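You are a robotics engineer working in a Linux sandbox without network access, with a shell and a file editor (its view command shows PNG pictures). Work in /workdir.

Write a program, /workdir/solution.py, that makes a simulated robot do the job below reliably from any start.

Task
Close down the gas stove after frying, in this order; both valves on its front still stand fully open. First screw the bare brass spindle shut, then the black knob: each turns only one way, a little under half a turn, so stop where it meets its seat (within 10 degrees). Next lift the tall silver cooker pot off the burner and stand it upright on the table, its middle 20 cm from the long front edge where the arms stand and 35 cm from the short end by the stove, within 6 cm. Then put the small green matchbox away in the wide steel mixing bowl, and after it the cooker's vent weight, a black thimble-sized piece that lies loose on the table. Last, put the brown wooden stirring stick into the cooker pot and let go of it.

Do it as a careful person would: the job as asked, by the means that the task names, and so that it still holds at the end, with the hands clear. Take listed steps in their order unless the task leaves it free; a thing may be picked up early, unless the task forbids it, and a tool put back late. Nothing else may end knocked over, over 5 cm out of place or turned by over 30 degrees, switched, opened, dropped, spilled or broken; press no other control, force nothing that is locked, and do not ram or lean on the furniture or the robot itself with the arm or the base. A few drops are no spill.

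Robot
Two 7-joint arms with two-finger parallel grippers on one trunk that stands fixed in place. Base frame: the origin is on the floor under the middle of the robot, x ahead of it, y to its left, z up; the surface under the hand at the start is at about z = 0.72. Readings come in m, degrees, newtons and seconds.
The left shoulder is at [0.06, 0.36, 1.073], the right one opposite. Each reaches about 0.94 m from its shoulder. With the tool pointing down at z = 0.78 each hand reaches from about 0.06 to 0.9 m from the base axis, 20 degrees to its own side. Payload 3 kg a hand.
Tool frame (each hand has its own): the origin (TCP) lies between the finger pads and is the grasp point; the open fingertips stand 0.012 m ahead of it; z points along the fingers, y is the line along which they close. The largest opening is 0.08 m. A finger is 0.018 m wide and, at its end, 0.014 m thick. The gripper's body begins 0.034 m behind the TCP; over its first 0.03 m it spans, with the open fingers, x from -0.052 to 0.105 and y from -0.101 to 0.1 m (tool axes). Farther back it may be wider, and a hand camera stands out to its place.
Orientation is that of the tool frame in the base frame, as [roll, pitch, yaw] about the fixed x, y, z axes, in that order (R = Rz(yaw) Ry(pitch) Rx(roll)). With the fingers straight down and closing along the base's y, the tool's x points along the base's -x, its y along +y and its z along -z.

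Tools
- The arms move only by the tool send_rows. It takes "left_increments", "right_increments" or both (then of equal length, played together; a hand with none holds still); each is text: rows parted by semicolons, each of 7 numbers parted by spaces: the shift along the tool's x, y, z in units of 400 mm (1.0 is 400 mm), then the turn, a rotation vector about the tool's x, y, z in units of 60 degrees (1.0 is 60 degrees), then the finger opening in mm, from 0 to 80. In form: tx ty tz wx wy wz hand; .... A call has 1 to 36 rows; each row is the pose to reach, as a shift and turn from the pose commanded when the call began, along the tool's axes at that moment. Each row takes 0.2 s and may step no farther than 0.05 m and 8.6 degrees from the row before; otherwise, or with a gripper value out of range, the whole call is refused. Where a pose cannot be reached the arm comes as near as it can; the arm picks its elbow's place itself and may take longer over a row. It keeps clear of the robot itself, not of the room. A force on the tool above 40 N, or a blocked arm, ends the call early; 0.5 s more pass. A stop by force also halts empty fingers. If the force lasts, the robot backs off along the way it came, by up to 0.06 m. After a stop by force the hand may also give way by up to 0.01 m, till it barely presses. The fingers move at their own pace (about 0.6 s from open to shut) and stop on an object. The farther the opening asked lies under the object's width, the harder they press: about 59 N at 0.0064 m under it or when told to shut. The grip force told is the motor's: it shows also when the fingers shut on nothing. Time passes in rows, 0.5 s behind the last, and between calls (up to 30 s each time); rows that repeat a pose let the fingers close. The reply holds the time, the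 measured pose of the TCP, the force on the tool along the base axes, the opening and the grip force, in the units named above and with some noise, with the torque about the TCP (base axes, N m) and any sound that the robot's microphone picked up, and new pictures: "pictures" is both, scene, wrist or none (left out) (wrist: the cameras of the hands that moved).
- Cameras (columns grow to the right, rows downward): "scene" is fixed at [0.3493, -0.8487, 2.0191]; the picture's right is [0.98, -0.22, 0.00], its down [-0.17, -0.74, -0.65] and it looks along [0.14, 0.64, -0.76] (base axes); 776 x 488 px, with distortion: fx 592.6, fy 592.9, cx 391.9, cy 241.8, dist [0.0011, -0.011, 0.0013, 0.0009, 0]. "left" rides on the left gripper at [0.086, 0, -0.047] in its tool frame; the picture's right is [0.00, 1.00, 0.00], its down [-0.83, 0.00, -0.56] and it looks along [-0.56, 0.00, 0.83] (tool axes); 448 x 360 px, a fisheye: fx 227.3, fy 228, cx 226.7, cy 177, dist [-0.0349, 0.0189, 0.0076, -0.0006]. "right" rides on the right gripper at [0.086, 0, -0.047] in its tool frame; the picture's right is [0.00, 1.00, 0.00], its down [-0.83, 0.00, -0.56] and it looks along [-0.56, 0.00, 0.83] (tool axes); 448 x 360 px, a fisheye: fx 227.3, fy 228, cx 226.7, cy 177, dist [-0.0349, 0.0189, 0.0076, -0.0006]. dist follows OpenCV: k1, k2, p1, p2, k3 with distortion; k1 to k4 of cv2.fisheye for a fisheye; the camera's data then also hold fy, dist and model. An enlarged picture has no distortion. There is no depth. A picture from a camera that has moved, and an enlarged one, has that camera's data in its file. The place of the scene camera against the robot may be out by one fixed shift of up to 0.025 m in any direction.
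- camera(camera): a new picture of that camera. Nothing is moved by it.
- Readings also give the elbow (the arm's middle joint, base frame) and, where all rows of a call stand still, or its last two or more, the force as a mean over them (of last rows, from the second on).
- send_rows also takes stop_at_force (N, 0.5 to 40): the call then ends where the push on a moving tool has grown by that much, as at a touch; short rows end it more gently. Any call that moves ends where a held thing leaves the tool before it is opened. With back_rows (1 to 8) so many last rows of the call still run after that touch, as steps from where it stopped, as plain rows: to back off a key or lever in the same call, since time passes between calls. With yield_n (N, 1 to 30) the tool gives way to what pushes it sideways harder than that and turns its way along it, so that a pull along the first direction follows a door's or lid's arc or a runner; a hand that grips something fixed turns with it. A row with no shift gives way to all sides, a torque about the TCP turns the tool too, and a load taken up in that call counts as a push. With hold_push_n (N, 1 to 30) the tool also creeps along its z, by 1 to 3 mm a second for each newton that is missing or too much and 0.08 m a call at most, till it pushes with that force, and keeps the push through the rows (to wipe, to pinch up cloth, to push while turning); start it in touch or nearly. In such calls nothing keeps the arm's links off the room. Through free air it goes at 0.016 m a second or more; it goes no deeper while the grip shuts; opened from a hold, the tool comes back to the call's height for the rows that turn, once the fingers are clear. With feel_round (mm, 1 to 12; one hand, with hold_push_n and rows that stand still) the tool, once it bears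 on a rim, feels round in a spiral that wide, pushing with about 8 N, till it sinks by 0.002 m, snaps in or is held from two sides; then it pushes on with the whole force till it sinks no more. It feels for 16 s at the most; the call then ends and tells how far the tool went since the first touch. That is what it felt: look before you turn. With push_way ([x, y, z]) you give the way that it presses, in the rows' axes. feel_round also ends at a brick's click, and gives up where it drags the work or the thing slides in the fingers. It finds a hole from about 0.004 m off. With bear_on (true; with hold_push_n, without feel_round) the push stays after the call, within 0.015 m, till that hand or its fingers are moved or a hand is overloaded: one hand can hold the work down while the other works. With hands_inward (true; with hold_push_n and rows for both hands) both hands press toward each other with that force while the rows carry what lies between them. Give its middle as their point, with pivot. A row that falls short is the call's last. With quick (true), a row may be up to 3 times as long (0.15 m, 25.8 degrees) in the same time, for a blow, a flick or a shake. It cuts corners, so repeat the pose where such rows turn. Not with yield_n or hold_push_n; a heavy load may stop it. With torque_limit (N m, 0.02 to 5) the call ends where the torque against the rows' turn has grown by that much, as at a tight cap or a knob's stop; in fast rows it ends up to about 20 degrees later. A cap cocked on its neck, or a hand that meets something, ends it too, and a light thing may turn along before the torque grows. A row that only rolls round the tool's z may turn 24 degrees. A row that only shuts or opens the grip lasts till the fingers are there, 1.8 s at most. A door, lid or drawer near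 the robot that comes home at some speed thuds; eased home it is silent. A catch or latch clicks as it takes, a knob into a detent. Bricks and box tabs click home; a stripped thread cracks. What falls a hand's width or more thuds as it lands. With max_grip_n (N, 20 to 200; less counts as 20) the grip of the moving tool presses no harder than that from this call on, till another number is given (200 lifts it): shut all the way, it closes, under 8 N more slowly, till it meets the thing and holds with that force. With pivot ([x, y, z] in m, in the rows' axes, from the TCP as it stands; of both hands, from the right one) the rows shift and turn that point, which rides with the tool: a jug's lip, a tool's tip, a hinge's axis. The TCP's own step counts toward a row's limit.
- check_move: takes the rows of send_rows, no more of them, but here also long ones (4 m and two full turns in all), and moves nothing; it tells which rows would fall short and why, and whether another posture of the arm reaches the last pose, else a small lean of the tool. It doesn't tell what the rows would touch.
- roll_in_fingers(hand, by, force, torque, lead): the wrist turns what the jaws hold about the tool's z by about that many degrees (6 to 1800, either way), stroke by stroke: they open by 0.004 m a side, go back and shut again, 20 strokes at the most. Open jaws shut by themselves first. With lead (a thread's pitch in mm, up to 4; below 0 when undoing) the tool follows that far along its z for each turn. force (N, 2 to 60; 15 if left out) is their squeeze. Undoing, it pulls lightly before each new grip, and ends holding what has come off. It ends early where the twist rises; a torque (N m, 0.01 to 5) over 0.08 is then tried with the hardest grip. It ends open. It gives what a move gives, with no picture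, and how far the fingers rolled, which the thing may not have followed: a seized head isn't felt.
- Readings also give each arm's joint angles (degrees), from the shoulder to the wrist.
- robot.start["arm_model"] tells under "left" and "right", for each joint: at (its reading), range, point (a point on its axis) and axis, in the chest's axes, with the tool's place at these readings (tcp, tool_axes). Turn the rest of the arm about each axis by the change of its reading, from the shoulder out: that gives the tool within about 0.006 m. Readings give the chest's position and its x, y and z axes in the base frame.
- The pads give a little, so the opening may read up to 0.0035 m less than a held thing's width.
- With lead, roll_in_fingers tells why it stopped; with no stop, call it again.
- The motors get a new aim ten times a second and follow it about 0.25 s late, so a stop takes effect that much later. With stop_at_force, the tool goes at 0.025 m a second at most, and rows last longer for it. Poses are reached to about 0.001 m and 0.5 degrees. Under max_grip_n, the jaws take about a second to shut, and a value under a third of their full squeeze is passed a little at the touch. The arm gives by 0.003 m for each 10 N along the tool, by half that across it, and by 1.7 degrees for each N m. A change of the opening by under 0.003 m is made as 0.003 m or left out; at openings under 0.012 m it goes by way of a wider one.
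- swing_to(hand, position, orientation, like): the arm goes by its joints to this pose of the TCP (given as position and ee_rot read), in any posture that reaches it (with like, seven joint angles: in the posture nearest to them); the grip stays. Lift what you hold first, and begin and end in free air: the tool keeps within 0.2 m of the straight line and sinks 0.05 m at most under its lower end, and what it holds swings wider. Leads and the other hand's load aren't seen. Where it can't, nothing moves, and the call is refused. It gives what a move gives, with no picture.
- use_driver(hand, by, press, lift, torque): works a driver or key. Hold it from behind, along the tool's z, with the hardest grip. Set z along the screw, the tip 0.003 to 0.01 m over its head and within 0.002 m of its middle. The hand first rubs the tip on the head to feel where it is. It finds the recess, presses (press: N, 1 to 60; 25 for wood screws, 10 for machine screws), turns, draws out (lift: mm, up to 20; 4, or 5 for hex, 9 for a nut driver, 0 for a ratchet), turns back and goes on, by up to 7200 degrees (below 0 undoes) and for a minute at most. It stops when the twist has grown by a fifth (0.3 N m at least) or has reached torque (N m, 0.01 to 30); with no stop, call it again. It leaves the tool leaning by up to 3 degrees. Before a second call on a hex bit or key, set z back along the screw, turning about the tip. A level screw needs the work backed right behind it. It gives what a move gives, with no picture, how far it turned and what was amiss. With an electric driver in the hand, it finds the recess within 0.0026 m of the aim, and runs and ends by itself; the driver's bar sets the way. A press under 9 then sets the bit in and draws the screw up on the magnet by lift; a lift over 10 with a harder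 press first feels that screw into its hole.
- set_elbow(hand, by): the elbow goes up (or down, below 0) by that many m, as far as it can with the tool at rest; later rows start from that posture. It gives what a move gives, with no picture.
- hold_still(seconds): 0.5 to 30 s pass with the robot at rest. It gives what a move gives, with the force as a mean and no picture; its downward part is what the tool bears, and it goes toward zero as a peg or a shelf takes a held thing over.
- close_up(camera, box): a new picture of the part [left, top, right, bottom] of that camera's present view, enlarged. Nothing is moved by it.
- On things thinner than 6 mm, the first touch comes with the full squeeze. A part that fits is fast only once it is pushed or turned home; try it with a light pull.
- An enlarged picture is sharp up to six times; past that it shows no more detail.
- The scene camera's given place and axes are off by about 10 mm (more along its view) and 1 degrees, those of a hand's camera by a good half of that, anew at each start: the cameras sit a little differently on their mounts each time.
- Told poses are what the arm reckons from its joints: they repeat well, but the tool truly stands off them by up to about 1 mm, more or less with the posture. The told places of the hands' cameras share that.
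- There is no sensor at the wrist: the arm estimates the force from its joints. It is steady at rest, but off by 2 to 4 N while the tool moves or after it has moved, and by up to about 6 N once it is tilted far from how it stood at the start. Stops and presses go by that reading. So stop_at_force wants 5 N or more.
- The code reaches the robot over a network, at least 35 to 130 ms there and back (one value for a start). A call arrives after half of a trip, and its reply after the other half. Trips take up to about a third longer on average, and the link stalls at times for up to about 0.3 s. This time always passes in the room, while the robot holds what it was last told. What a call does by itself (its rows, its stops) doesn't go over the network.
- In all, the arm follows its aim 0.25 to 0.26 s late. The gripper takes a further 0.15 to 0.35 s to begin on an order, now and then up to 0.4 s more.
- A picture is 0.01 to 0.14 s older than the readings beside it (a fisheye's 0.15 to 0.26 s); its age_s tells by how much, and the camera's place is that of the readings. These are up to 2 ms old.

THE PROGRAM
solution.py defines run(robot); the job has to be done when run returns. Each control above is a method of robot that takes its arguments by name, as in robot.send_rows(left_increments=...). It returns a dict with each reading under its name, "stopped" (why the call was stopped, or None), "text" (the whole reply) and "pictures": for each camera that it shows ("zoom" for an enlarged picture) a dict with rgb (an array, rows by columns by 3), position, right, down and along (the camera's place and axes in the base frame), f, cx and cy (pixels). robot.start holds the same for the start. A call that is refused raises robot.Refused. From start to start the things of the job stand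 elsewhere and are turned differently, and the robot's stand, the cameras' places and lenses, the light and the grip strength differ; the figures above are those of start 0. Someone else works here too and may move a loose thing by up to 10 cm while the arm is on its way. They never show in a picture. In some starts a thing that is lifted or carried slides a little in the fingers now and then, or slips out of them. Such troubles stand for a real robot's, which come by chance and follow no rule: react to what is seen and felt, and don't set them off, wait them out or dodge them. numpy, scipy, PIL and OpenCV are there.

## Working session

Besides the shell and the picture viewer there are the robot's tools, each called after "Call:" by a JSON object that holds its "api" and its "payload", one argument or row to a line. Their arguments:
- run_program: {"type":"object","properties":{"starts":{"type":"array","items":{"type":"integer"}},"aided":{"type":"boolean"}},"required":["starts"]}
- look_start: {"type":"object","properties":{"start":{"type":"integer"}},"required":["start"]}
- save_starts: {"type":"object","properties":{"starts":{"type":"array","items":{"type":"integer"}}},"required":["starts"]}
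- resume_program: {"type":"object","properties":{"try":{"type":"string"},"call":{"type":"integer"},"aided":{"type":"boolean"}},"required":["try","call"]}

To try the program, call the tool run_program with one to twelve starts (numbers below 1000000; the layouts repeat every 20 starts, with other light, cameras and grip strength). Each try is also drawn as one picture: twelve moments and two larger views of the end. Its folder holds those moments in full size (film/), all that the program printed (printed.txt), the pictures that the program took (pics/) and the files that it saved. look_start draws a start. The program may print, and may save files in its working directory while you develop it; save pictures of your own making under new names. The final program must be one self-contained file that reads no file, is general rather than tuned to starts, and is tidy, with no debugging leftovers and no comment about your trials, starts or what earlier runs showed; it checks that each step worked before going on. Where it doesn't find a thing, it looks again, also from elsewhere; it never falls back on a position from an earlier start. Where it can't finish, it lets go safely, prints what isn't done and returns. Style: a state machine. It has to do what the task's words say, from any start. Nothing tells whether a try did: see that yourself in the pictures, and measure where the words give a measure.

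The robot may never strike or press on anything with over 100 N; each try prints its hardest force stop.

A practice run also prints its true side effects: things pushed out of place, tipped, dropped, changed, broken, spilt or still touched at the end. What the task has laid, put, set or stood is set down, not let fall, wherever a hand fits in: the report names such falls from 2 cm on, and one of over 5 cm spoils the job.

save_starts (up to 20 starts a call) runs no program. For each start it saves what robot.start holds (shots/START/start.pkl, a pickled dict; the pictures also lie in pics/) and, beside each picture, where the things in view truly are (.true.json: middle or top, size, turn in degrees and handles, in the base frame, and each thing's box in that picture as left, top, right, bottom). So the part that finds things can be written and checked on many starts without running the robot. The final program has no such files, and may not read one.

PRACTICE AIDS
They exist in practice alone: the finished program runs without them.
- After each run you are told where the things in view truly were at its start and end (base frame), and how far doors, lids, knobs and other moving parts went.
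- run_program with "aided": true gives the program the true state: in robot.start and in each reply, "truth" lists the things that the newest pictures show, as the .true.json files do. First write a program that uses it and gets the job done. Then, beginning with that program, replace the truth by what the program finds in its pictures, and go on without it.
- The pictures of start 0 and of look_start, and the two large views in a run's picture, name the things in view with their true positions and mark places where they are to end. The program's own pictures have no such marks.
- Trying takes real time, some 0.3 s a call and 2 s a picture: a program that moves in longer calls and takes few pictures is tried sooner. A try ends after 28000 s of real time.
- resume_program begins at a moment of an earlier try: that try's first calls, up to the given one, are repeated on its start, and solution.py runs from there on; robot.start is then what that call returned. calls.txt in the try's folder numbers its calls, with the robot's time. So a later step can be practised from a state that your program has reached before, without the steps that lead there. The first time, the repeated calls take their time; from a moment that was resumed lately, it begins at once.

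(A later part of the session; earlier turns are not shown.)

```bash
cd /workdir && cat src/a_geometry.py src/c_arm.py
```

```text
"""Close down a gas stove: shut both valves, take the pot off and tidy up.

Everything is found in the pictures of the two hand cameras. The job runs as a
state machine (see Job), and each state checks its result before it hands on.
Lengths are in metres and angles in degrees, in the robot's base frame.
"""
import math
from collections import Counter, namedtuple

import cv2
import numpy as np
from scipy.ndimage import gaussian_filter1d, map_coordinates, maximum_filter
from scipy.optimize import least_squares
from scipy.spatial.transform import Rotation

X, Y, Z = np.eye(3)
DOWN = np.diag([-1.0, 1.0, -1.0])       # fingers down, camera on the robot's side
CAMERA_AT = np.array([0.086, 0.0, -0.047])
CAMERA_AXES = np.array([[0.0, -0.8264, -0.5631], [1.0, 0.0, 0.0], [0.0, -0.5631, 0.8264]])
TIP_AHEAD, PALM_BEHIND, WIDEST = 0.012, 0.034, 0.08

TABLE_Z = 0.72
CLUTTER_TOP, STOVE_TOP = TABLE_Z + 0.14, TABLE_Z + 0.18
POT_FROM_FRONT, POT_FROM_END = 0.20, 0.35
VALVE_TRAVEL = 160.0
RELEASE = 0.009                          # how much wider the fingers open to let go
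np.set_printoptions(precision=4, suppress=True, linewidth=200, legacy='1.25')  # dev
def log(*a): print(*[round(float(x), 4) if isinstance(x, float) else x for x in a], file=open('log.txt', 'a'))  # dev


# ---------------------------------------------------------------- geometry

def unit(vector):
    return np.asarray(vector, float) / np.linalg.norm(vector)


def turn(axis, degrees):
    return Rotation.from_rotvec(unit(axis) * math.radians(degrees)).as_matrix()


def wrap(degrees, period=360.0):
    return (degrees + period / 2) % period - period / 2


def heading(vector):
    return math.degrees(math.atan2(vector[1], vector[0]))


def level(degrees):
    """The horizontal unit vector with this heading."""
    return turn(Z, degrees) @ X


def at_height(point, z):
    return np.array([point[0], point[1], z])


def apart(first, second):
    """Distance seen from above."""
    return math.hypot(first[0] - second[0], first[1] - second[1])


def radius_from(centre, points):
    return np.hypot(points[..., 0] - centre[0], points[..., 1] - centre[1])


def downward(yaw, pitch=0.0):
    """A tool that points down; a positive pitch raises its camera side."""
    return turn(Z, yaw) @ turn(Y, pitch) @ DOWN


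def angle_between(first, second):
    return math.degrees(Rotation.from_matrix(first.T @ second).magnitude())


class View:
    """A picture with its camera model, corrected by the mount's error."""

    def __init__(self, picture, mount=np.zeros(6)):
        self.rgb = np.asarray(picture["rgb"])
        self.gray = cv2.cvtColor(self.rgb, cv2.COLOR_RGB2GRAY).astype(np.float32)
        self.focal = np.array([picture["f"], picture.get("fy", picture["f"])], float)
        self.centre = np.array([picture["cx"], picture["cy"]], float)
        self.lens = np.array(picture["dist"]) if picture.get("model") == "fisheye" else None
        axes = np.stack([picture["right"], picture["down"], picture["along"]], 1)
        self.place(np.array(picture["position"], float), axes, mount)

    def place(self, position, axes, mount):
        axes = Rotation.from_matrix(axes).as_matrix()
        self.position = position + axes @ mount[:3]
        self.axes = axes @ Rotation.from_rotvec(mount[3:]).as_matrix()

    def _lens_gain(self, angle):
        return np.polyval([*self.lens[::-1], 1.0], angle * angle)

    def project(self, points):
        local = (np.asarray(points) - self.position) @ self.axes
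        across, depth = local[..., :2], local[..., 2]
        if self.lens is None:
            gain = 1.0 / np.maximum(depth, 1e-6)
        else:
            radius = np.maximum(np.linalg.norm(across, axis=-1), 1e-9)
            angle = np.arctan2(radius, depth)
            gain = angle * self._lens_gain(angle) / radius
        return across * gain[..., None] * self.focal + self.centre

    def ray(self, pixel):
        across = (np.asarray(pixel, float) - self.centre) / self.focal
        if self.lens is None:
            return self.axes @ unit([*across, 1.0])
        bent = angle = max(np.linalg.norm(across), 1e-9)
        for _ in range(8):
            angle = bent / self._lens_gain(angle)
        return self.axes @ np.array([*(across * math.sin(angle) / bent), math.cos(angle)])

    def shows(self, points):
        """Which points lie inside the picture, and not where the fingers may hide them."""
        pixels = self.project(points)
        local = (np.asarray(points) - self.position) @ self.axes
        size = np.array(self.gray.shape[::-1])
        inside = np.all((pixels > 1) & (pixels < size - 2), axis=-1)
        ahead = local[..., 2] > 0.5 * np.linalg.norm(local, axis=-1)
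        return inside & ahead & (local[..., 1] < 0.3 * local[..., 2])

    def sample(self, points):
        """The colours at a grid of points."""
        pixels = np.clip(self.project(points), -1e4, 1e4).astype(np.float32)
        return cv2.remap(self.rgb, pixels[..., 0], pixels[..., 1], cv2.INTER_LINEAR)

    def brightness(self, pixels):
        return map_coordinates(self.gray, [pixels[..., 1], pixels[..., 0]], order=1, mode="nearest")


def triangulate(origins, directions):
    """The point nearest to several rays, and by how much the worst ray misses it."""
    across = [np.eye(3) - np.outer(way, way) for way in map(unit, directions)]
    point = np.linalg.solve(sum(across), sum(m @ o for m, o in zip(across, origins)))
    return point, max(np.linalg.norm(m @ (point - o)) for m, o in zip(across, origins))


# ---------------------------------------------------------------- the arms

class Setback(Exception):
    """A step did not work out; the state machine tries it afresh."""


Load = namedtuple("Load", "name points width")           # what a hand holds, in the tool frame


class Arm:
    """One arm with its gripper and its camera."""

    def __init__(self, robot, side):
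        self.robot, self.side = robot, side
        self.sign = 1 if side == "left" else -1
        self.shoulder = np.array([0.06, 0.36 * self.sign, 1.073])
        self.readings = {}
        self.take(robot.start)
        self.aim = self.pose
        self.jaws = min(80.0, self.opening * 1000)
        self.mount = np.zeros(6)
        self.load = None

    def take(self, reply):
        prefix = self.side + "_"
        self.readings.update({key[len(prefix):]: value for key, value in reply.items() if key.startswith(prefix)})

    @property
    def pose(self):
        axes = Rotation.from_euler("xyz", self.readings["ee_rot"], degrees=True).as_matrix()
        return np.array(self.readings["position"], float), axes

    @property
    def opening(self):
        return self.readings["opening"]

    @property
    def force(self):
        return np.array(self.readings["force"], float)

    def easy_yaw(self, position):
        """The yaw that leaves the last joint in the middle of its range."""
        return heading(position - self.shoulder) - 45 * self.sign

    def strain(self, position, axes):
        """How hard a pose is for this arm: near 0 where it is easy."""
        flange = position - axes[:, 2] * 0.207 - self.shoulder
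        stretch = np.linalg.norm(flange - 0.088 * unit(flange - axes[:, 2] * (flange @ axes[:, 2])))
        twist = abs(self._yaw_and_lean(position, axes)[0] - self.easy_yaw(position))
        return 15 * max(0.0, 0.3 - stretch) + 15 * max(0.0, stretch - 0.63) + (twist / 140) ** 4

    @property
    def holds(self):
        """The name of what the fingers still hold, or None."""
        if self.load and self.opening < self.load.width / 2:
            self.load = None
        return self.load and self.load.name

    def _yaw_and_lean(self, position, axes):
        way = np.cross(-Z, axes[:, 2])
        size = np.linalg.norm(way)
        lean = way * math.atan2(size, -axes[2, 2]) / max(size, 1e-9)
        upright = Rotation.from_rotvec(-lean).as_matrix() @ axes
        easy = self.easy_yaw(position)
        return easy + wrap(heading(-upright[:, 0]) - easy), lean

    def _line(self, start, end, step):
        """Poses from start to end that turn the way the wrist allows and keep away from the shoulder."""
        (yaw0, lean0), (yaw1, lean1) = self._yaw_and_lean(*start), self._yaw_and_lean(*end)
        if abs(wrap(yaw1 - yaw0)) < 20:
            yaw1 = yaw0 + wrap(yaw1 - yaw0)
        parts = np.linspace(0, 1, 201)
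        points = np.linspace(start[0], end[0], len(parts))
        radii = radius_from(self.shoulder, points)
        least = np.interp(parts, [0, 1], np.minimum(radii[[0, -1]], 0.38))
        points[:, :2] += (points - self.shoulder)[:, :2] * np.maximum(least / radii - 1, 0)[:, None]
        swing = math.hypot(yaw1 - yaw0, math.degrees(np.linalg.norm(lean1 - lean0)))
        effort = np.cumsum([0, *np.maximum(np.linalg.norm(np.diff(points, axis=0), axis=1) / step, swing / 5.5 / 200 + 1e-9)])
        stops = np.interp(np.linspace(0, effort[-1], math.ceil(effort[-1]) + 1)[1:], effort, parts)
        return [(np.array([np.interp(part, parts, column) for column in points.T]),
                 Rotation.from_rotvec(lean0 + (lean1 - lean0) * part).as_matrix() @ downward(yaw0 + (yaw1 - yaw0) * part))
                for part in stops]

    def _rows(self, poses):
        origin, frame = self.aim
        rows = [[*(frame.T @ (position - origin) / 0.4),
                 *(Rotation.from_matrix(frame.T @ axes).as_rotvec(degrees=True) / 60), self.jaws]
                for position, axes in poses]
        return {self.side + "_increments": ";".join(" ".join(f"{value:.6f}" for value in row) for row in rows)}

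    def reaches(self, way):
        """Whether the arm could go through these poses from where it is."""
        poses = []
        for start, end in zip([self.aim, *way], way):
            poses += self._line(start, end, 0.03)[::-5][::-1]
        try:
            text = self.robot.check_move(**self._rows(poses))["text"]
            if 'fall short' in text: log('    cm', self.side, way[-1][0], len(poses), text[:230].replace(chr(10), ' '))  # dev
            return "fall short" not in text
        except self.robot.Refused:
            return False

    def follow(self, way, step=0.035, jaws=None, rest=0, **options):
        """Go through the poses of way; returns why the arm was stopped, or None."""
        if jaws is not None:
            self.jaws = float(np.clip(jaws, 0, 80))
        poses, last = [], self.aim
        for pose in way:
            poses += self._line(last, pose, step)
            last = pose
        poses += [last] * rest
        for first in range(0, len(poses), 36):
            part = poses[first:first + 36]
            reply = self.robot.send_rows(**self._rows(part), **options)
            self.take(reply)
            if reply['stopped']: log('stop', self.side, reply['stopped'], self.pose[0], self.force, self.opening)  # dev
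            self.aim = self.pose if reply["stopped"] else part[-1]
            if reply["stopped"]:
                return reply["stopped"]
        return None

    def is_at(self, position, axes, within):
        here, frame = self.pose
        return np.linalg.norm(here - position) < within and angle_between(frame, axes) < within * 600

    def move(self, position, axes=None, within=0.003, **options):
        """Go straight to a pose through free air, and make sure that the tool is there."""
        goal = (np.array(position, float), self.aim[1] if axes is None else axes)
        for _ in range(3):
            stopped = self.follow([goal], **options)
            if stopped:
                raise Setback(f"the {self.side} arm was stopped ({stopped})")
            if self.is_at(*goal, within):
                return
            log('short', self.side, goal[0], np.round((self.pose[0]-goal[0])*1000,1), round(angle_between(self.pose[1],goal[1]),1), self.readings['joint angles'])  # dev
            self.aim = self.pose
        raise Setback(f"the {self.side} arm does not reach {np.round(goal[0], 2)}")

    def way_to(self, position, axes, via=()):
        """Poses that lead to a pose at a height that clears all in front of the stove."""
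        here, frame = self.aim
        points = np.vstack([hand_points(WIDEST), *([self.load.points] if self.load else [])])
        height = STOVE_TOP + 0.012 - min((points @ frame[2]).min(), (points @ axes[2]).min())
        way = [(at_height(here, height), frame)] if here[2] < height else []
        way += [(at_height(point, height), frame) for point in via]
        if position[2] < height:
            way.append((at_height(position, height), axes))
        return way + [(position, axes)]

    def travel(self, position, axes, via=(), **options):
        way = self.way_to(position, axes, via)
        stopped = self.follow(way[:-1], **options)
        if stopped:
            raise Setback(f"the {self.side} arm was stopped ({stopped})")
        self.move(position, axes, **options)

    def feel_to(self, position, force=7, **options):
        """Go slowly to a position, stopping at a touch; returns by how much the tool stayed short."""
        self.follow([(position, self.aim[1])], step=0.005, stop_at_force=force, **options)
        return np.linalg.norm(self.pose[0] - position)

    def touch_down(self):
        """Lower the fingertips from just above the table until they rest on it lightly."""
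        position, axes = self.aim
        before = self.force[2]
        for depth in np.arange(1, 7) * 0.001:
            self.follow([(position - Z * depth, axes)], rest=1)
            if self.force[2] > before + 3 and self.pose[0][2] > self.aim[0][2] + 0.0005:
                break
        log('touch', depth, before, self.force[2], self.pose[0][2])  # dev
        self.follow([(at_height(position, self.pose[0][2] + 0.0002), axes)])

    def open(self, width):
        self.load = None
        self.follow([self.aim], jaws=width * 1000, rest=4)

    def shut(self, force=200):
        self.follow([self.aim], jaws=0, rest=7, max_grip_n=force)

    def look_from(self, place, axes):
        """A picture with the camera at this place, or as near to it as the arm gets."""
        stopped = self.follow(self.way_to(place - axes @ CAMERA_AT, axes), rest=1)
        if stopped:
            raise Setback(f"the {self.side} arm was stopped ({stopped})")
        if not self.is_at(*self.aim, 0.003):
            self.aim = self.pose
        return self.look()

    def look(self):
        return View(self.robot.camera(camera=self.side)["pictures"][self.side], self.mount)

    def enlarge(self, view, points, least=75):
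        """An enlarged picture of the part of view that holds these points, least pixels wide or more."""
        pixels = view.project(np.reshape(points, (-1, 3)))
        size = np.array(view.gray.shape[::-1])
        side = int(np.clip(np.ptp(pixels, axis=0).max(), least, size.min()))
        corner = np.clip((pixels.min(0) + pixels.max(0) - side) / 2, 0, size - side).astype(int)
        box = [int(value) for value in (*corner, *(corner + side))]
        return View(self.robot.close_up(camera=self.side, box=box)["pictures"]["zoom"], self.mount)
```

```bash
cd /workdir && cat src/e_job.py
```

```text
# ---------------------------------------------------------------- the job

STEPS = {"spindle": "shut the brass spindle", "knob": "shut the black knob", "pot": "stand the pot on the table",
         "matchbox": "put the matchbox in the bowl", "weight": "put the vent weight in the bowl",
         "stick": "put the stick in the pot"}
GRIP_FORCES = {"matchbox": 20, "weight": 30, "stick": 30}
FINDERS = {"pot": find_pot, "bowl": find_bowl, "matchbox": find_matchbox, "stick": find_stick}
TRIES = 6


class Job:
    """The state machine: each state is a method that returns the name of the next one."""

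    def __init__(self, robot):
        self.robot = robot
        self.left, self.right = self.arms = Arm(robot, "left"), Arm(robot, "right")
        self.kitchen = Kitchen()
        self.done = set()
        self.slot = None
        self.spindle_turned = 0.0
        self.last_strokes = 0
        self.looks = 0

    def run(self):
        state, setbacks = "calibrate", Counter()
        while state != "end":
            try:
                log('STATE', state)  # dev
                state = getattr(self, state)()
            except (Setback, self.robot.Refused) as trouble:
                print(f"{state}: {trouble}")
                log("SETBACK", state, trouble)  # dev
                setbacks[state] += 1
                self.back_off()
                if setbacks[state] >= TRIES:
                    self.let_go()
                    break
        for step, words in STEPS.items():
            if step not in self.done:
                print("not done:", words)

    # -- the states

    def calibrate(self):
        """Learn how the hand cameras sit, from pictures of the fingers."""
        for arm in (self.right, self.left):
            self.park(arm)
            arm.open(WIDEST)
            position, axes = arm.pose
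            view = arm.look()
            mount = fit_mount({finger: arm.enlarge(view, position + axes @ [0.003, finger * 0.05, 0], least=110)
                               for finger in (-1, 1)})
            if mount is None:
                arm.move(position, turn(Z, 15) @ axes)
                raise Setback(f"the {arm.side} fingers do not show clearly")
            arm.mount = mount
        return "survey"

    def survey(self):
        """Find the table's edges, the valves, the loose things and what else stands about."""
        kitchen, wide, front = self.kitchen, [], []
        shift = self.next_shift()
        for arm in (self.right, self.left):
            self.use(arm)
            wide.append(arm.look_from(np.array([0.36, 0.22 * arm.sign, 1.22]) + shift, downward(0, 20)))
            front.append(arm.look_from(np.array([0.42, 0.12 * arm.sign, 1.12]) + shift, downward(0, -5)))
        kitchen.corner = find_table_corner(wide)
        pairs = find_valves(front)
        if kitchen.corner is None or not pairs:
            raise Setback("the table's corner or the valves are not seen")
        kitchen.valves = dict(zip(("spindle", "knob"), pairs[0]))
        kitchen.stove_front = np.mean(pairs[0], axis=0)[0] - 0.022
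        log('corner', kitchen.corner, kitchen.valves)  # dev
        views = wide + front + self.search(SIZES.keys() | {"bowl"}, whole=True)
        kitchen.map_clutter(views)
        __import__('pickle').dump({**kitchen.__dict__, 'things': {k: tuple(v) for k, v in kitchen.things.items()}, 'vacated': 0, 'sights': [(e, p.points[:1, :1], p.grain, b) for e, p, b in kitchen.sights]}, open('kitchen.pkl', 'wb'))  # dev
        return "spindle"

    def spindle(self):
        """Turn the spindle in short strokes until its slot shows that it has met the seat."""
        arm = self.use(self.left)
        arm.open(0.024)
        tip = self.measure_valve(arm, "spindle", find_slot, SPINDLE_LENGTH).point
        hold, upright = tip - PANEL_OUT * 0.003, facing_panel(0, 40, 0)
        first = turn(PANEL_OUT, 10) @ upright
        arm.travel(hold + PANEL_OUT * 0.03, first)
        idle = 0
        self.read_slot(arm, tip)
        while idle < (1 if self.spindle_turned > VALVE_TRAVEL - 6 else 3):
            stroke = np.clip(VALVE_TRAVEL + 8 - self.spindle_turned, 14, 40)
            if arm.feel_to(hold, force=10) > 0.004:
                raise Setback("the fingers do not get round the spindle")
            arm.shut()
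            if arm.opening < 0.003:
                raise Setback("the fingers missed the spindle")
            arm.follow([(hold, turn(PANEL_OUT, -stroke * part) @ first) for part in np.linspace(0.125, 1, 8)])
            arm.open(0.024)
            arm.move(hold + PANEL_OUT * 0.03, first, step=0.015)
            idle = idle + 1 if self.read_slot(arm, tip) < 4 else 0
            log('spindle', stroke, self.spindle_turned)  # dev
        if self.spindle_turned < VALVE_TRAVEL - 15:
            raise Setback("the spindle does not turn any further")
        self.kitchen.valves["spindle"] = tip - PANEL_OUT * SPINDLE_LENGTH
        self.done.add("spindle")
        return "knob"

    def knob(self):
        """Push the knob's fin round until it bears on the seat and its pointer stands up."""
        arm = self.use(self.right)
        arm.shut()
        for _ in range(5):
            mark = self.measure_valve(arm, "knob", find_pointer, FIN_TOP)
            angle = wrap(mark.angle - VALVE_TRAVEL / 2, 180) + VALVE_TRAVEL / 2
            pivot = mark.point - PANEL_OUT * FIN_TOP - dial(angle) * POINTER_RADIUS
            log('knob', angle, pivot)  # dev
            if abs(angle) < 5:
                self.kitchen.valves["knob"] = pivot
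                self.done.add("knob")
                return "make_room"
            self.push_knob(arm, pivot, angle)
        raise Setback("the knob is not shut yet")

    def make_room(self):
        """Lay aside what is in the pot's way, or what the pot would hem in."""
        kitchen = self.kitchen
        self.search({"bowl", "stick"})
        spot, room = pot_spot(kitchen, ("stick", "weight"))
        if room < 0.003:
            raise Setback("there is no room for the pot")
        for name in ("stick", "weight"):
            later = {**kitchen.things, "pot": Thing(spot, 0.0)}
            thing = kitchen.things[name]
            ways = grasps(kitchen, self.arms, name, thing, things=later)
            blocks = side_gap(name, thing, spot) < POT_RADIUS + 0.02
            hemmed = apart(thing.centre, spot) < 0.3 and (not ways or ways[0][0] > 1.5)
            log('room', name, blocks, hemmed, ways and ways[0][0])  # dev
            if self.holder(name) or blocks or hemmed:
                arm = self.holder(name) or self.take(name, anywhere=True)
                self.lay_aside(arm, later, [arm])
        return "pot"

    def pot(self):
        """Carry the pot by its rim to its place, and set it down by feel."""
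        arm = self.use(self.left)
        if not arm.holds:
            self.take_pot(arm)
        spot, _ = pot_spot(self.kitchen, ())
        axes = arm.aim[1]
        goal = spot - axes @ arm.load.points[0]
        arm.move(at_height(goal, max(arm.aim[0][2], goal[2] + 0.04)), step=0.02)
        arm.move(goal + Z * 0.03, step=0.015)
        arm.feel_to(goal + Z * 0.006, force=12)
        while arm.force[2] < -3.5 and arm.holds:
            if arm.aim[0][2] < goal[2] - 0.02:
                raise Setback("the pot does not come down on the table")
            arm.follow([(arm.aim[0] - Z * 0.0012, axes)], rest=1)
            log('pot down', arm.aim[0][2] - goal[2], arm.force)  # dev
        if not arm.holds:
            raise Setback("the pot has left the fingers")
        arm.open(0.05)
        arm.move(goal + Z * 0.14, step=0.02)
        pot = self.look_at_pot(arm, spot)
        if pot is None or apart(pot.centre, spot) > 0.015:
            raise Setback("the pot does not stand at its place")
        self.done.add("pot")
        return "matchbox"

    def matchbox(self):
        self.put_in_bowl("matchbox")
        return "weight"

    def weight(self):
        self.put_in_bowl("weight")
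        return "stick"

    def stick(self):
        """Stand the stick's far end on the pot's floor before letting go of the near one."""
        arm = self.holder("stick") or self.take("stick")
        self.lower_into(arm, "pot", places_in_pot)
        return "review"

    def review(self):
        for arm in self.arms:
            self.park(arm)
        return "end"

    # -- looking

    def next_shift(self):
        """A change of the viewpoint, another one each time."""
        self.looks += 1
        return level(self.looks * 137) * 0.04 * (self.looks > 1)

    def search(self, names, whole=False):
        """Look over the table from several places until all these things are found; returns the views."""
        kitchen, missing, views = self.kitchen, set(names), []
        x = kitchen.stove_front - 0.05
        tours = {self.left: [(0.36, 0.22, 20), (x, kitchen.corner[1] - 0.1, 8), (x, kitchen.corner[1] - 0.35, 8)],
                 self.right: [(0.36, -0.25, 20), (x, kitchen.corner[1] - 0.55, 8), (x, kitchen.corner[1] - 0.8, 8)]}
        shift = self.next_shift()
        for arm in self.arms:
            for x, y, pitch in tours[arm]:
                if not missing and not whole:
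                    return views
                if arm.holds:
                    continue
                views.append(self.use(arm).look_from(np.array([x, y, 1.2]) + shift, downward(0, pitch)))
                middle = np.array([kitchen.corner[0] + 0.22, y, TABLE_Z])
                for name in sorted(missing):
                    if self.spot(arm, views[-1], name, middle, (0.27, 0.42)):
                        missing.remove(name)
        if missing:
            raise Setback(f"not found: {', '.join(sorted(missing))}")
        return views

    def spot(self, arm, view, name, near, reach):
        """Look for a thing in a view, and note where it is; returns it, or None."""
        kitchen = self.kitchen
        if name == "weight":
            spots = [point for point, _ in dark_spots(view, near, reach) if kitchen.may_lie(name, point)]
            found = (weight for point in spots[:6] for weight in self.weights_at(arm, view, point))
        else:
            found = FINDERS[name](view, near, reach)
        thing = next((thing for thing in found if kitchen.may_lie(name, thing.centre)), None)
        log('spot', arm.side, name, thing and (thing.centre, round(thing.heading)), {'weight': getattr(find_weight, 'score', 0), 'bowl': getattr(find_rim, 'score', 0), 'pot': getattr(find_rim, 'score', 0)}.get(name, ''))  # dev
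        if thing is not None:
            kitchen.things[name] = thing
        return thing

    def weights_at(self, arm, view, point, reach=0.015):
        return find_weight(arm.enlarge(view, point + block(*[(-reach - 0.01, reach + 0.01)] * 3, 1)), point, reach)

    def lies_in(self, arm, view, name, vessel):
        """Whether a view from above shows a thing inside a vessel."""
        centre = self.kitchen.things[vessel].centre
        if name == "stick":
            found = [bar for bar, length in brown_bars(view, centre - Z * 0.08, 0.12) if length > 0.08]
        elif name == "matchbox":
            found = find_matchbox(view, centre, 0.05)
        else:
            found = self.weights_at(arm, view, at_height(centre, BOWL_FLOOR), 0.045)
        found = [thing for thing in found if apart(thing.centre, centre) < VESSELS[vessel].floor]
        log('lies_in', name, [(t.centre - centre, round(t.heading)) for t in found])  # dev
        if found and name == "matchbox":
            self.kitchen.box_in_bowl = found[0]
        return bool(found)

    def measure_valve(self, arm, name, finder, height):
        """The mark on a valve, seen from two sides."""
        foot, origins, marks = self.kitchen.valves[name], [], []
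        near, shift = foot + PANEL_OUT * (height - 0.008), self.next_shift() / 3
        for side in (1, -1):
            place = foot + turn(Y, 8) @ PANEL_OUT * 0.21 + Y * 0.06 * side * arm.sign + shift
            view = arm.enlarge(arm.look_from(place, facing_panel(0, 38, 0)), near + block(*[(-0.02, 0.02)] * 3, 1))
            origins.append(view.position)
            marks.append(finder(view, near, 0.025))
        if None in marks:
            raise Setback(f"the {name} is not seen")
        point, miss = triangulate(origins, [mark.point - origin for mark, origin in zip(marks, origins)])
        log('valve', name, point, miss, [mark.angle for mark in marks])  # dev
        if miss > 0.002 or abs((point - foot) @ PANEL_OUT - height) > 0.025:
            raise Setback(f"the two views of the {name} disagree")
        return Mark(point, marks[0].angle + wrap(marks[1].angle - marks[0].angle, 180) / 2)

    def read_slot(self, arm, tip):
        """How far the spindle has turned since its slot was last read."""
        view = arm.look()
        mark = find_slot(arm.enlarge(view, tip), tip, 0.006)
        if mark is None:
            raise Setback("the spindle's slot is not seen")
        moved = 0.0 if self.slot is None else wrap(self.slot - mark.angle - 45, 180) + 45
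        self.slot = mark.angle
        self.spindle_turned += moved
        return moved

    def look_at_pot(self, arm, near):
        """The pot, seen from over its near side; it stands on the burner or on the table."""
        view = arm.look_from(near + [-0.17, 0, 0.24], downward(0, 0))
        pot = next(iter(find_pot(view, near, 0.14)), None)
        log('pot', pot, find_rim.score)  # dev
        if pot is not None:
            self.kitchen.things["pot"] = pot
        return pot

    # -- handling

    def park(self, arm):
        place = np.array([0.24, 0.66 * arm.sign, 1.18])
        if apart(arm.aim[0], place) > 0.01:
            arm.travel(place, DOWN, step=0.045)

    def use(self, arm):
        """Get the other arm out of this one's way."""
        self.park(self.right if arm is self.left else self.left)
        return arm

    def holder(self, name):
        return next((arm for arm in self.arms if arm.holds == name), None)

    def push_knob(self, arm, pivot, angle):
        """One stroke on the knob's fin; the arm's give tells how hard the knob resists."""
        stroke, end = (0, 53) if angle > 75 else (1, 0)
        position, axes = push_pose(pivot, stroke, angle, lead=-0.005)
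        arm.travel(position - axes[:, 2] * 0.06, axes)
        arm.move(position - axes[:, 2] * 0.025)
        if arm.feel_to(position, force=10) > 0.004:
            raise Setback("the fingers do not get behind the knob's fin")
        most = min(0.012 + 0.002 * self.last_strokes, 0.018)
        self.last_strokes += stroke
        lead, aimed, idle = 0.005, angle, 0
        for _ in range(16):
            start, aimed = min(angle, aimed), max(angle - 15, end)
            if arm.follow([push_pose(pivot, stroke, part, lead) for part in np.linspace(start, aimed, 4)[1:]], step=0.004):
                break
            before = angle
            angle = min(np.arange(aimed - 20, aimed + 45),
                        key=lambda part: abs((arm.pose[0] - push_pose(pivot, stroke, part)[0]) @ dial(part + 90)))
            give = (arm.pose[0] - arm.aim[0]) @ dial(angle + 90)
            idle = idle + 1 if before - angle < 2 else 0
            log('  push', aimed, angle, round(give * 1000, 1), round(np.linalg.norm(arm.force)), 'lead', lead, 'oab', np.array([PANEL_OUT, dial(angle), dial(angle + 90)]) @ (arm.pose[0] - arm.aim[0]) * 1000, np.array([PANEL_OUT, dial(angle), dial(angle + 90)]) @ arm.force)  # dev
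            if idle >= (1 if angle < -3 else 4) or stroke == 0 and angle < end + 5:
                break
            lead = np.clip(give + 0.002 * (aimed == 0), 0.003, most)
        position, axes = push_pose(pivot, stroke, angle, lead=-0.004)
        arm.follow([(position, axes), (position - axes[:, 2] * 0.06, axes)], step=0.01)

    def take_pot(self, arm):
        """Grip the pot's rim on the near side and lift it clear."""
        kitchen = self.kitchen
        near = at_height(kitchen.valves["spindle"] + X * 0.15, TABLE_Z + BURNER_HEIGHT + POT_HEIGHT)
        pot = self.look_at_pot(arm, kitchen.things["pot"].centre if "pot" in kitchen.things else near)
        if pot is None:
            kitchen.things.pop("pot", None)
            raise Setback("the pot is not seen")
        axes = downward(-90)
        hold = pot.centre - X * (POT_MOUTH + 0.002) - Z * 0.024
        arm.travel(hold + Z * 0.06, axes, jaws=50)
        if arm.feel_to(hold, force=10) > 0.004:
            raise Setback("the fingers do not get over the pot's rim")
        arm.shut()
        arm.load = Load("pot", np.array([axes.T @ (pot.centre - hold)]), 0.004)
        if not arm.holds:
            raise Setback("the fingers missed the pot's rim")
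        arm.move(hold + Z * 0.06, step=0.006, within=0.008)
        log('pot up', arm.force, arm.opening)  # dev

    def take(self, name, anywhere=False, arms=None):
        """Pick a small thing up from the table, having seen it again from just above; returns the arm."""
        kitchen, grasp = self.kitchen, None

        def hover(grasp):
            return lookout(thing.centre, grasp.axes, 0.27) if name == "stick" else (grasp.position + Z * 0.14, grasp.axes)

        def way_of(grasp):
            return grasp.arm.way_to(*hover(grasp)) + [(grasp.position + Z * lift, grasp.axes) for lift in (0.14, 0)]

        for _ in range(5):
            thing = kitchen.things[name]
            ways = grasps(kitchen, arms or self.arms, name, thing, anywhere)
            if ways:
                self.use(ways[0][1].arm)
            grasp = first_reached(lambda grasp: grasp.arm, ways, way_of)
            if grasp is None:
                self.search({name, "bowl"})
                raise Setback(f"no hand gets at the {name}")
            log('grasp', name, grasp.arm.side, grasp.position, [(round(c, 2), g.arm.side[0], g is grasp) for c, g in ways[:3]], round(heading(-grasp.axes[:, 0])), round(math.degrees(math.asin(grasp.axes[2, 0]))))  # dev
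            arm = self.use(grasp.arm)
            arm.travel(*hover(grasp), jaws=grasp.opening * 1000)
            seen = self.spot(arm, arm.look(), name, thing.centre, 0.12)
            if seen is None:
                self.search({name})
            elif apart(seen.centre, thing.centre) < 0.012 and abs(wrap(seen.heading - thing.heading, 180)) < 8:
                break
        else:
            raise Setback(f"the {name} is not seen from close by")
        swing = turn(Z, wrap(seen.heading - thing.heading, 180))
        position, axes = seen.centre + swing @ (grasp.position - thing.centre), swing @ grasp.axes
        arm.move(position + Z * 0.14, axes)
        if arm.feel_to(position + Z * 0.045, force=12) > 0.005:
            raise Setback(f"something is in the way above the {name}")
        arm.look()  # dev
        short = arm.feel_to(position, force=9)
        log('down', short, arm.force)  # dev
        if short > 0.005:
            raise Setback(f"the fingers do not get down to the {name}")
        if name == "stick":
            arm.touch_down()
        arm.shut(GRIP_FORCES[name])
        position, axes = arm.pose
        arm.load = Load(name, (thing_points(name, seen) - position) @ axes, grasp.width)
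        log('shut', arm.opening, grasp.width, arm.force)  # dev
        if abs(arm.opening - grasp.width) > 0.007:
            arm.open(grasp.opening)
            raise Setback(f"the fingers missed the {name}")
        arm.move(arm.aim[0] + Z * 0.04, step=0.008)
        arm.look()  # dev
        return arm

    def round_pot(self, start, end):
        """Points that lead round the pot, so that nothing can fall into it on the way."""
        pot = self.kitchen.things.get("pot")
        line = np.linspace(start, end, 30)
        if pot is None or radius_from(pot.centre, line).min() > POT_RADIUS + 0.02:
            return []
        first, last = (heading(point - pot.centre) for point in (start, end))
        return [pot.centre + level(angle) * (POT_RADIUS + 0.04) for angle in np.linspace(first, last, 6)[1:-1]]

    def lower_into(self, arm, vessel, places):
        """Bring the held thing over a vessel, see that again, lower the thing into it, let go and look."""
        kitchen, name = self.kitchen, arm.holds
        height, over, near = (0.24, 0.2, 0.13) if vessel == "pot" else (0.18, 0.1, 0.05)

        def hover(pose, higher=0.0):
            return lookout(kitchen.things[vessel].centre, downward(heading(pose[1][:, 1]) - 90), height + higher)

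        def way_of(pose):
            return arm.way_to(*hover(pose)) + [(pose[0] + Z * over, pose[1]), pose]

        for _ in range(4):
            known = kitchen.things[vessel]
            ranked = places(kitchen, arm)
            pose = first_reached(lambda pose: arm, ranked, way_of)
            if pose is None:
                raise Setback(f"the {arm.side} hand does not get into the {vessel}")
            position, axes = pose
            log('place', name, position, [round(c, 2) for c, p in ranked if p is pose], round(heading(-axes[:, 0])), round(math.degrees(math.asin(axes[2, 0]))))  # dev
            arm.travel(*hover(pose), self.round_pot(arm.aim[0], position) if vessel == "bowl" else (), step=0.025, within=0.008)
            seen = self.spot(arm, arm.look(), vessel, known.centre, 0.12)
            if seen is None:
                arm.follow([hover(pose, 0.14)])
                if not self.spot(arm, arm.look(), vessel, known.centre, 0.2):
                    raise Setback(f"the {vessel} is not seen")
            elif apart(seen.centre, known.centre) < 0.012:
                break
        else:
            raise Setback(f"the {vessel} does not stay where it is")
        position = position + seen.centre - known.centre
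        arm.move(position + Z * over, axes, step=0.02)
        arm.move(position + Z * near, step=0.02)
        short = arm.feel_to(position, force=9)
        log('lowered', short, arm.force, arm.opening)  # dev
        if not arm.holds or short > 0.015:
            raise Setback(f"the {name} does not go down into the {vessel}")
        arm.open(arm.opening + RELEASE)
        arm.follow([(position + Z * over, axes), hover(pose)], step=0.015)
        if not self.lies_in(arm, arm.look(), name, vessel):
            log('NOT SEEN IN', name)  # dev
            print(f"the {name} is not seen in the {vessel}")
        del kitchen.things[name]
        self.done.add(name)

    def put_in_bowl(self, name):
        arm = self.holder(name) or self.take(name, arms=[self.left] if name == "matchbox" else None)
        self.lower_into(arm, "bowl", places_in_bowl)

    def lay_aside(self, arm, things, reachers):
        """Lay the held thing on a free part of the table."""
        kitchen, name = self.kitchen, arm.holds
        pose = first_reached(lambda pose: arm, free_places(kitchen, arm, things, reachers), lambda pose: arm.way_to(*pose))
        if pose is None:
            raise Setback(f"there is no free place for the {name}")
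        position, axes = pose
        log('aside', name, position, round(heading(-axes[:, 0])))  # dev
        arm.travel(position + Z * 0.03, axes, step=0.025)
        arm.feel_to(position, force=9)
        if not arm.holds:
            raise Setback(f"the {name} has left the fingers")
        kitchen.things[name], _, _ = outline(position + arm.load.points @ axes.T)
        arm.open(arm.opening + RELEASE)
        arm.move(position + Z * 0.2, step=0.025)
        if not self.spot(arm, arm.look(), name, kitchen.things[name].centre, 0.12):
            self.search({name})

    # -- when something has gone wrong

    def back_off(self):
        """Free the hands from whatever they touch and raise them; a load stays in its hand."""
        for arm in self.arms:
            position, axes = arm.pose
            arm.aim = position, axes
            if position[2] > 1.1:
                continue
            if not arm.holds and arm.jaws == 0 and arm.opening > 0.002:
                arm.open(arm.opening + 0.016)
            away = Z if arm.holds else -axes[:, 2]
            arm.follow([(position + away * 0.04, axes), (position + away * 0.04 + Z * 0.05, axes)], step=0.01)

    def let_go(self):
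        """Set down whatever a hand still holds, and get the hands clear."""
        for arm in self.arms:
            try:
                if arm.holds in SIZES:
                    self.lay_aside(arm, self.kitchen.things, [arm])
                self.park(arm)
            except (Setback, self.robot.Refused) as trouble:
                print(trouble)


def run(robot):
    Job(robot).run()
```

```bash
cd /workdir && cat src/b2_valves.py src/b3_things.py
```

```text
# ---------------------------------------------------------------- the valves

PANEL_OUT = turn(Y, 32) @ -X             # the stove's front leans back; the valves stand square to it
PANEL_UP = np.cross(Y, PANEL_OUT)
VALVE_HEIGHT = 0.068                     # of their feet over the table
SPINDLE_LENGTH, SPINDLE_RADIUS, SLOT_WIDTH = 0.022, 0.0035, 0.0018
FIN_TOP, FIN_REACH, FIN_HALF_WIDTH = 0.028, 0.018, 0.005
POINTER_RADIUS, POINTER_LENGTH, POINTER_WIDTH = 0.011, 0.011, 0.0023

Mark = namedtuple("Mark", "point angle")


def dial(angle):
    """A direction on the panel: 0 is up, and a valve shuts toward smaller angles."""
    return turn(PANEL_OUT, angle) @ PANEL_UP


def facing_panel(side, up, roll):
    """A tool that points at the panel, camera below, leaning aside and up and rolled."""
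    across = turn(PANEL_OUT, roll) @ Y
    lean = Rotation.from_rotvec(side * PANEL_UP + up * Y, degrees=True).as_matrix()
    return lean @ np.stack([np.cross(across, -PANEL_OUT), across, -PANEL_OUT], 1)


def find_mark(view, near, reach, tint, inside, size):
    """The place and the angle (to a half turn) of a pattern that lies parallel to the panel.

    tint maps colours to what stands out in the pattern; inside(along, across)
    gives the depth of a point in the pattern, and size is half its extent.
    """
    grain = 0.00015
    span, own = (np.arange(-round(half / grain), round(half / grain) + 1) * grain for half in (reach + size, size))
    patch = tint(view.sample(near + span[:, None, None] * PANEL_UP + span[:, None] * Y).astype(np.float32))
    up, aside = np.meshgrid(own, own, indexing="ij")

    def match(angle):
        cos, sin = math.cos(math.radians(angle)), math.sin(math.radians(angle))
        depth = inside(up * cos + aside * sin, aside * cos - up * sin)
        pattern = np.clip(depth / (2 * grain) + 0.5, 0, 1).astype(np.float32)
        scores = cv2.matchTemplate(patch, pattern, cv2.TM_CCOEFF_NORMED, mask=(depth > -0.002).astype(np.uint8))
        scores = np.where(np.abs(scores) <= 1, scores, 0)
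        return scores.max(), angle, np.unravel_index(scores.argmax(), scores.shape)

    _, angle, _ = max(match(angle) for angle in range(0, 180, 10))
    score, angle, (row, column) = max(match(angle + change) for change in range(-6, 7))
    if score < 0.7:
        return None
    return Mark(near + (span[row] + own[-1]) * PANEL_UP + (span[column] + own[-1]) * Y, angle)


def find_slot(view, near, reach):
    """The slotted end of the brass spindle."""
    return find_mark(view, near, reach, lambda rgb: rgb[..., 1] - rgb[..., 2],
                     lambda along, across: np.minimum(SPINDLE_RADIUS - np.hypot(along, across),
                                                      np.abs(across) - SLOT_WIDTH / 2), 0.0056)


def find_pointer(view, near, reach):
    """The white line on the knob's fin."""
    return find_mark(view, near, reach, lambda rgb: rgb.mean(axis=-1),
                     lambda along, across: np.minimum(POINTER_LENGTH / 2 - np.abs(along),
                                                      POINTER_WIDTH / 2 - np.abs(across)), 0.008)


# ---------------------------------------------------------------- things seen from above

POT_HEIGHT, POT_MOUTH, POT_RADIUS, BURNER_HEIGHT = 0.135, 0.096, 0.11, 0.125
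BOWL_HEIGHT, BOWL_RIM, BOWL_RADIUS, BOWL_FLOOR = 0.062, 0.071, 0.074, TABLE_Z + 0.004
BOX_SIZE = (0.05, 0.036, 0.015)
WEIGHT_SIZE = (0.019, 0.019, 0.018)
STICK_SIZE = (0.2, 0.024, 0.009)

Thing = namedtuple("Thing", "centre heading")     # the middle of its top, and the way its length runs


class Plan:
    """A view laid out on a level grid around a point: rows along x, columns along y."""

    def __init__(self, view, middle, reach, grain):
        along_x, along_y = (np.arange(-half, half, grain) for half in np.broadcast_to(reach, 2))
        self.points = middle + along_x[:, None, None] * X + along_y[:, None] * Y
        self.grain = grain
        self.seen = view.shows(self.points)
        rgb = view.sample(self.points).astype(np.float32) + 4
        usual = np.median(rgb[self.seen], axis=0) if self.seen.any() else np.ones(3, np.float32)
        self.rgb = np.where(self.seen[..., None], rgb / usual, np.float32(1))
        self.light = np.log(self.rgb.mean(axis=-1))

    def smooth(self, image, width):
        return cv2.GaussianBlur(np.float32(image), (0, 0), width / self.grain)

    def peaks(self, score, least, spacing):
        """The points of the local maxima over least with their scores, best first."""
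        tops = (score == maximum_filter(score, round(spacing / self.grain))) & (score > least) & self.seen
        return sorted(zip(self.points[tops], score[tops]), key=lambda peak: -peak[1])

    def around(self, image, radius, count=12):
        """The values on a circle round every point."""
        steps = [np.round(level(angle)[:2] * radius / self.grain).astype(int) for angle in np.arange(count) * 360 / count]
        return np.stack([np.roll(image, step, (0, 1)) for step in steps])

    def patches(self, mask, gap):
        """The points of each connected part of a mask, across gaps up to this wide."""
        mask = mask & self.seen
        joined = cv2.dilate(mask.astype(np.uint8), np.ones((round(gap / self.grain) + 1,) * 2, np.uint8))
        count, labels = cv2.connectedComponents(joined)
        sizes = np.bincount(labels[mask], minlength=count)
        return [self.points[mask & (labels == label)] for label in np.argsort(-sizes)[:12] if sizes[label] > 8]


def first_edge(places, steps, least, window):
    """The first place with a step in brightness that is over least and the largest in its window."""
    edges = (steps == maximum_filter(steps, window)) & (steps > least)
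    return places[edges][0] if edges.any() else None


def find_table_corner(views):
    """The corner where the table's front edge meets its short end, or None; the last view is near that end."""
    steps = []
    for view in views:
        plan = Plan(view, np.array([0.25, 0.7 * view.position[1], TABLE_Z]), (0.19, 0.28), 0.002)
        light = plan.smooth(plan.light, 0.002)
        steps.append(np.abs(np.median(light[6:] - light[:-6], axis=1)))
    front = first_edge(plan.points[3:-3, 0, 0][::-1], np.mean(steps, axis=0)[::-1], 0.1, 25)
    if front is None:
        return None
    plan = Plan(views[-1], np.array([front + 0.2, 0.45, TABLE_Z]), (0.19, 0.22), 0.002)
    light = plan.smooth(plan.light, 0.002)
    steps = np.percentile(np.abs(light[:, 6:] - light[:, :-6]), 35, axis=0)
    end = first_edge(plan.points[0, 3:-3, 1], steps, max(0.08, 0.3 * steps.max()), 5)
    return None if end is None else np.array([front, end, TABLE_Z])


def find_valves(views):
    """Pairs of dark discs side by side on the stove's front, best first, the left one first."""
    middle = np.array([0.7, 0.1, TABLE_Z + VALVE_HEIGHT + 0.004])
    plans = [Plan(view, middle, (0.2, 0.45), 0.002) for view in views]
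    darkness = sum(np.percentile(plan.around(plan.smooth(plan.light, 0.003), 0.038), 15, axis=0)
                   - plan.smooth(plan.light, 0.009) for plan in plans) / len(plans)
    discs = plans[0].peaks(darkness, 0.12, 0.05)[:8]
    pairs = [(min(one, other), left, right) for left, one in discs for right, other in discs
             if abs(left[0] - right[0]) < 0.02 and 0.3 < left[1] - right[1] < 0.43]
    return [(left, right) for _, left, right in sorted(pairs, key=lambda pair: -pair[0])]


def find_rim(view, near, reach, radius):
    """The level circles of this radius at the height of near, best first."""
    grain = max(0.001, np.max(reach) / 200)
    plan = Plan(view, near, np.add(reach, radius + 0.01), grain)
    slope_x, slope_y = np.gradient(plan.smooth(plan.light, grain), grain)
    slope = (slope_x + 1j * slope_y) * cv2.erode(plan.seen.astype(np.uint8), np.ones((7, 7), np.uint8))
    edges = slope ** 2 / (np.abs(slope) ** 2 + 20.0 ** 2)
    span = np.arange(-round(radius / grain) - 5, round(radius / grain) + 6) * grain
    spoke = span[:, None] + 1j * span
    ring = np.exp(-0.5 * ((np.abs(spoke) - radius) / 0.0015) ** 2)
    kernel = ring / ring.sum() * np.exp(2j * np.angle(spoke))
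    score = sum(cv2.filter2D(part(edges), -1, part(kernel), borderType=cv2.BORDER_CONSTANT)
                for part in (np.real, np.imag))
    find_rim.score = [round(float(s), 2) for p, s in plan.peaks(score, 0.1, 0.04)[:3]]  # dev
    return [Thing(point, 0.0) for point, _ in plan.peaks(score, 0.3, 0.02)]


def find_pot(view, near, reach):
    return find_rim(view, near, reach, POT_MOUTH)


def find_bowl(view, near, reach):
    return find_rim(view, at_height(near, TABLE_Z + BOWL_HEIGHT), reach, BOWL_RIM)


def outline(points):
    """The smallest rectangle round some points: as a Thing, and its length and width."""
    middle, (first, second), angle = cv2.minAreaRect(points[:, :2].astype(np.float32))
    return Thing(at_height(middle, points[0, 2]), angle + 90 * (second > first)), max(first, second), min(first, second)


def find_matchbox(view, near, reach):
    """Whatever looks like the matchbox's green label."""
    plan = Plan(view, at_height(near, TABLE_Z + BOX_SIZE[2]), np.add(reach, 0.03), max(0.0005, np.max(reach) / 300))
    red, green, blue = cv2.split(plan.smooth(plan.rgb, plan.grain))
    boxes = map(outline, plan.patches((green > 1.2 * red) & (green > 1.02 * blue) & (green < 1.6 * blue), 0.004))
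    return [box for box, length, width in boxes if 0.032 < length < 0.056 and 0.02 < width < 0.042]


def brown_bars(view, middle, reach):
    """Narrow brown things at the height of middle, with their lengths; their headings run to the wider end."""
    plan = Plan(view, middle, reach, max(0.001, np.max(reach) / 400))
    red, green, blue = cv2.split(plan.smooth(plan.rgb, plan.grain))
    for points in plan.patches((red > 1.3 * green) & (green > 1.1 * blue), 0.004):
        mean = points.mean(axis=0)
        way = np.linalg.svd(points - mean, full_matrices=False)[2][0]
        along, across = (points - mean) @ way, (points - mean) @ np.cross(Z, way)
        halfway = (along.max() + along.min()) / 2
        if across.std() < 0.009:
            yield Thing(mean + way * halfway, heading(way if halfway < 0 else -way)), np.ptp(along)


def find_stick(view, near, reach):
    """Whatever has the stick's colour and length."""
    bars = brown_bars(view, at_height(near, TABLE_Z + 0.006), np.add(reach, 0.11))
    return [bar for bar, length in bars if abs(length - STICK_SIZE[0]) < 0.02]


def dark_spots(view, near, reach):
    """Points where something of the weight's size is darker than the table round it, best first."""
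    plan = Plan(view, at_height(near, TABLE_Z + 0.01), np.add(reach, 0.03), max(0.001, np.max(reach) / 300))
    low, high = np.percentile(plan.around(plan.smooth(plan.light, 0.002), 0.021), (20, 60), axis=0)
    score = np.minimum(low, 0.2) - plan.smooth(plan.light, 0.005) - (high - low) - np.maximum(high - 0.3, 0)
    return plan.peaks(score, 0.08, 0.03)


def find_weight(view, near, reach):
    """Whatever looks like the standing vent weight in an enlarged picture: a dark ring round a black bore."""
    plan = Plan(view, at_height(near, TABLE_Z + WEIGHT_SIZE[2]), np.add(reach, 0.025), 0.0004)
    light, close = plan.smooth(plan.light, 0.0006), radius_from(near, plan.points) < reach
    bore, ring, body, table = (np.percentile(plan.around(light, radius), share, axis=0)
                               for radius, share in ((0.0025, 70), (0.0058, 20), (0.0075, 60), (0.018, 50)))
    score = plan.smooth(np.where((body < table) & close, ring - bore, 0), 0.0006)
    find_weight.score = [round(float(s), 2) for p, s in plan.peaks(score, 0.2, 0.02)[:3]]  # dev
    return [Thing(point, 0.0) for point, _ in plan.peaks(score, 0.45, 0.02)]
```

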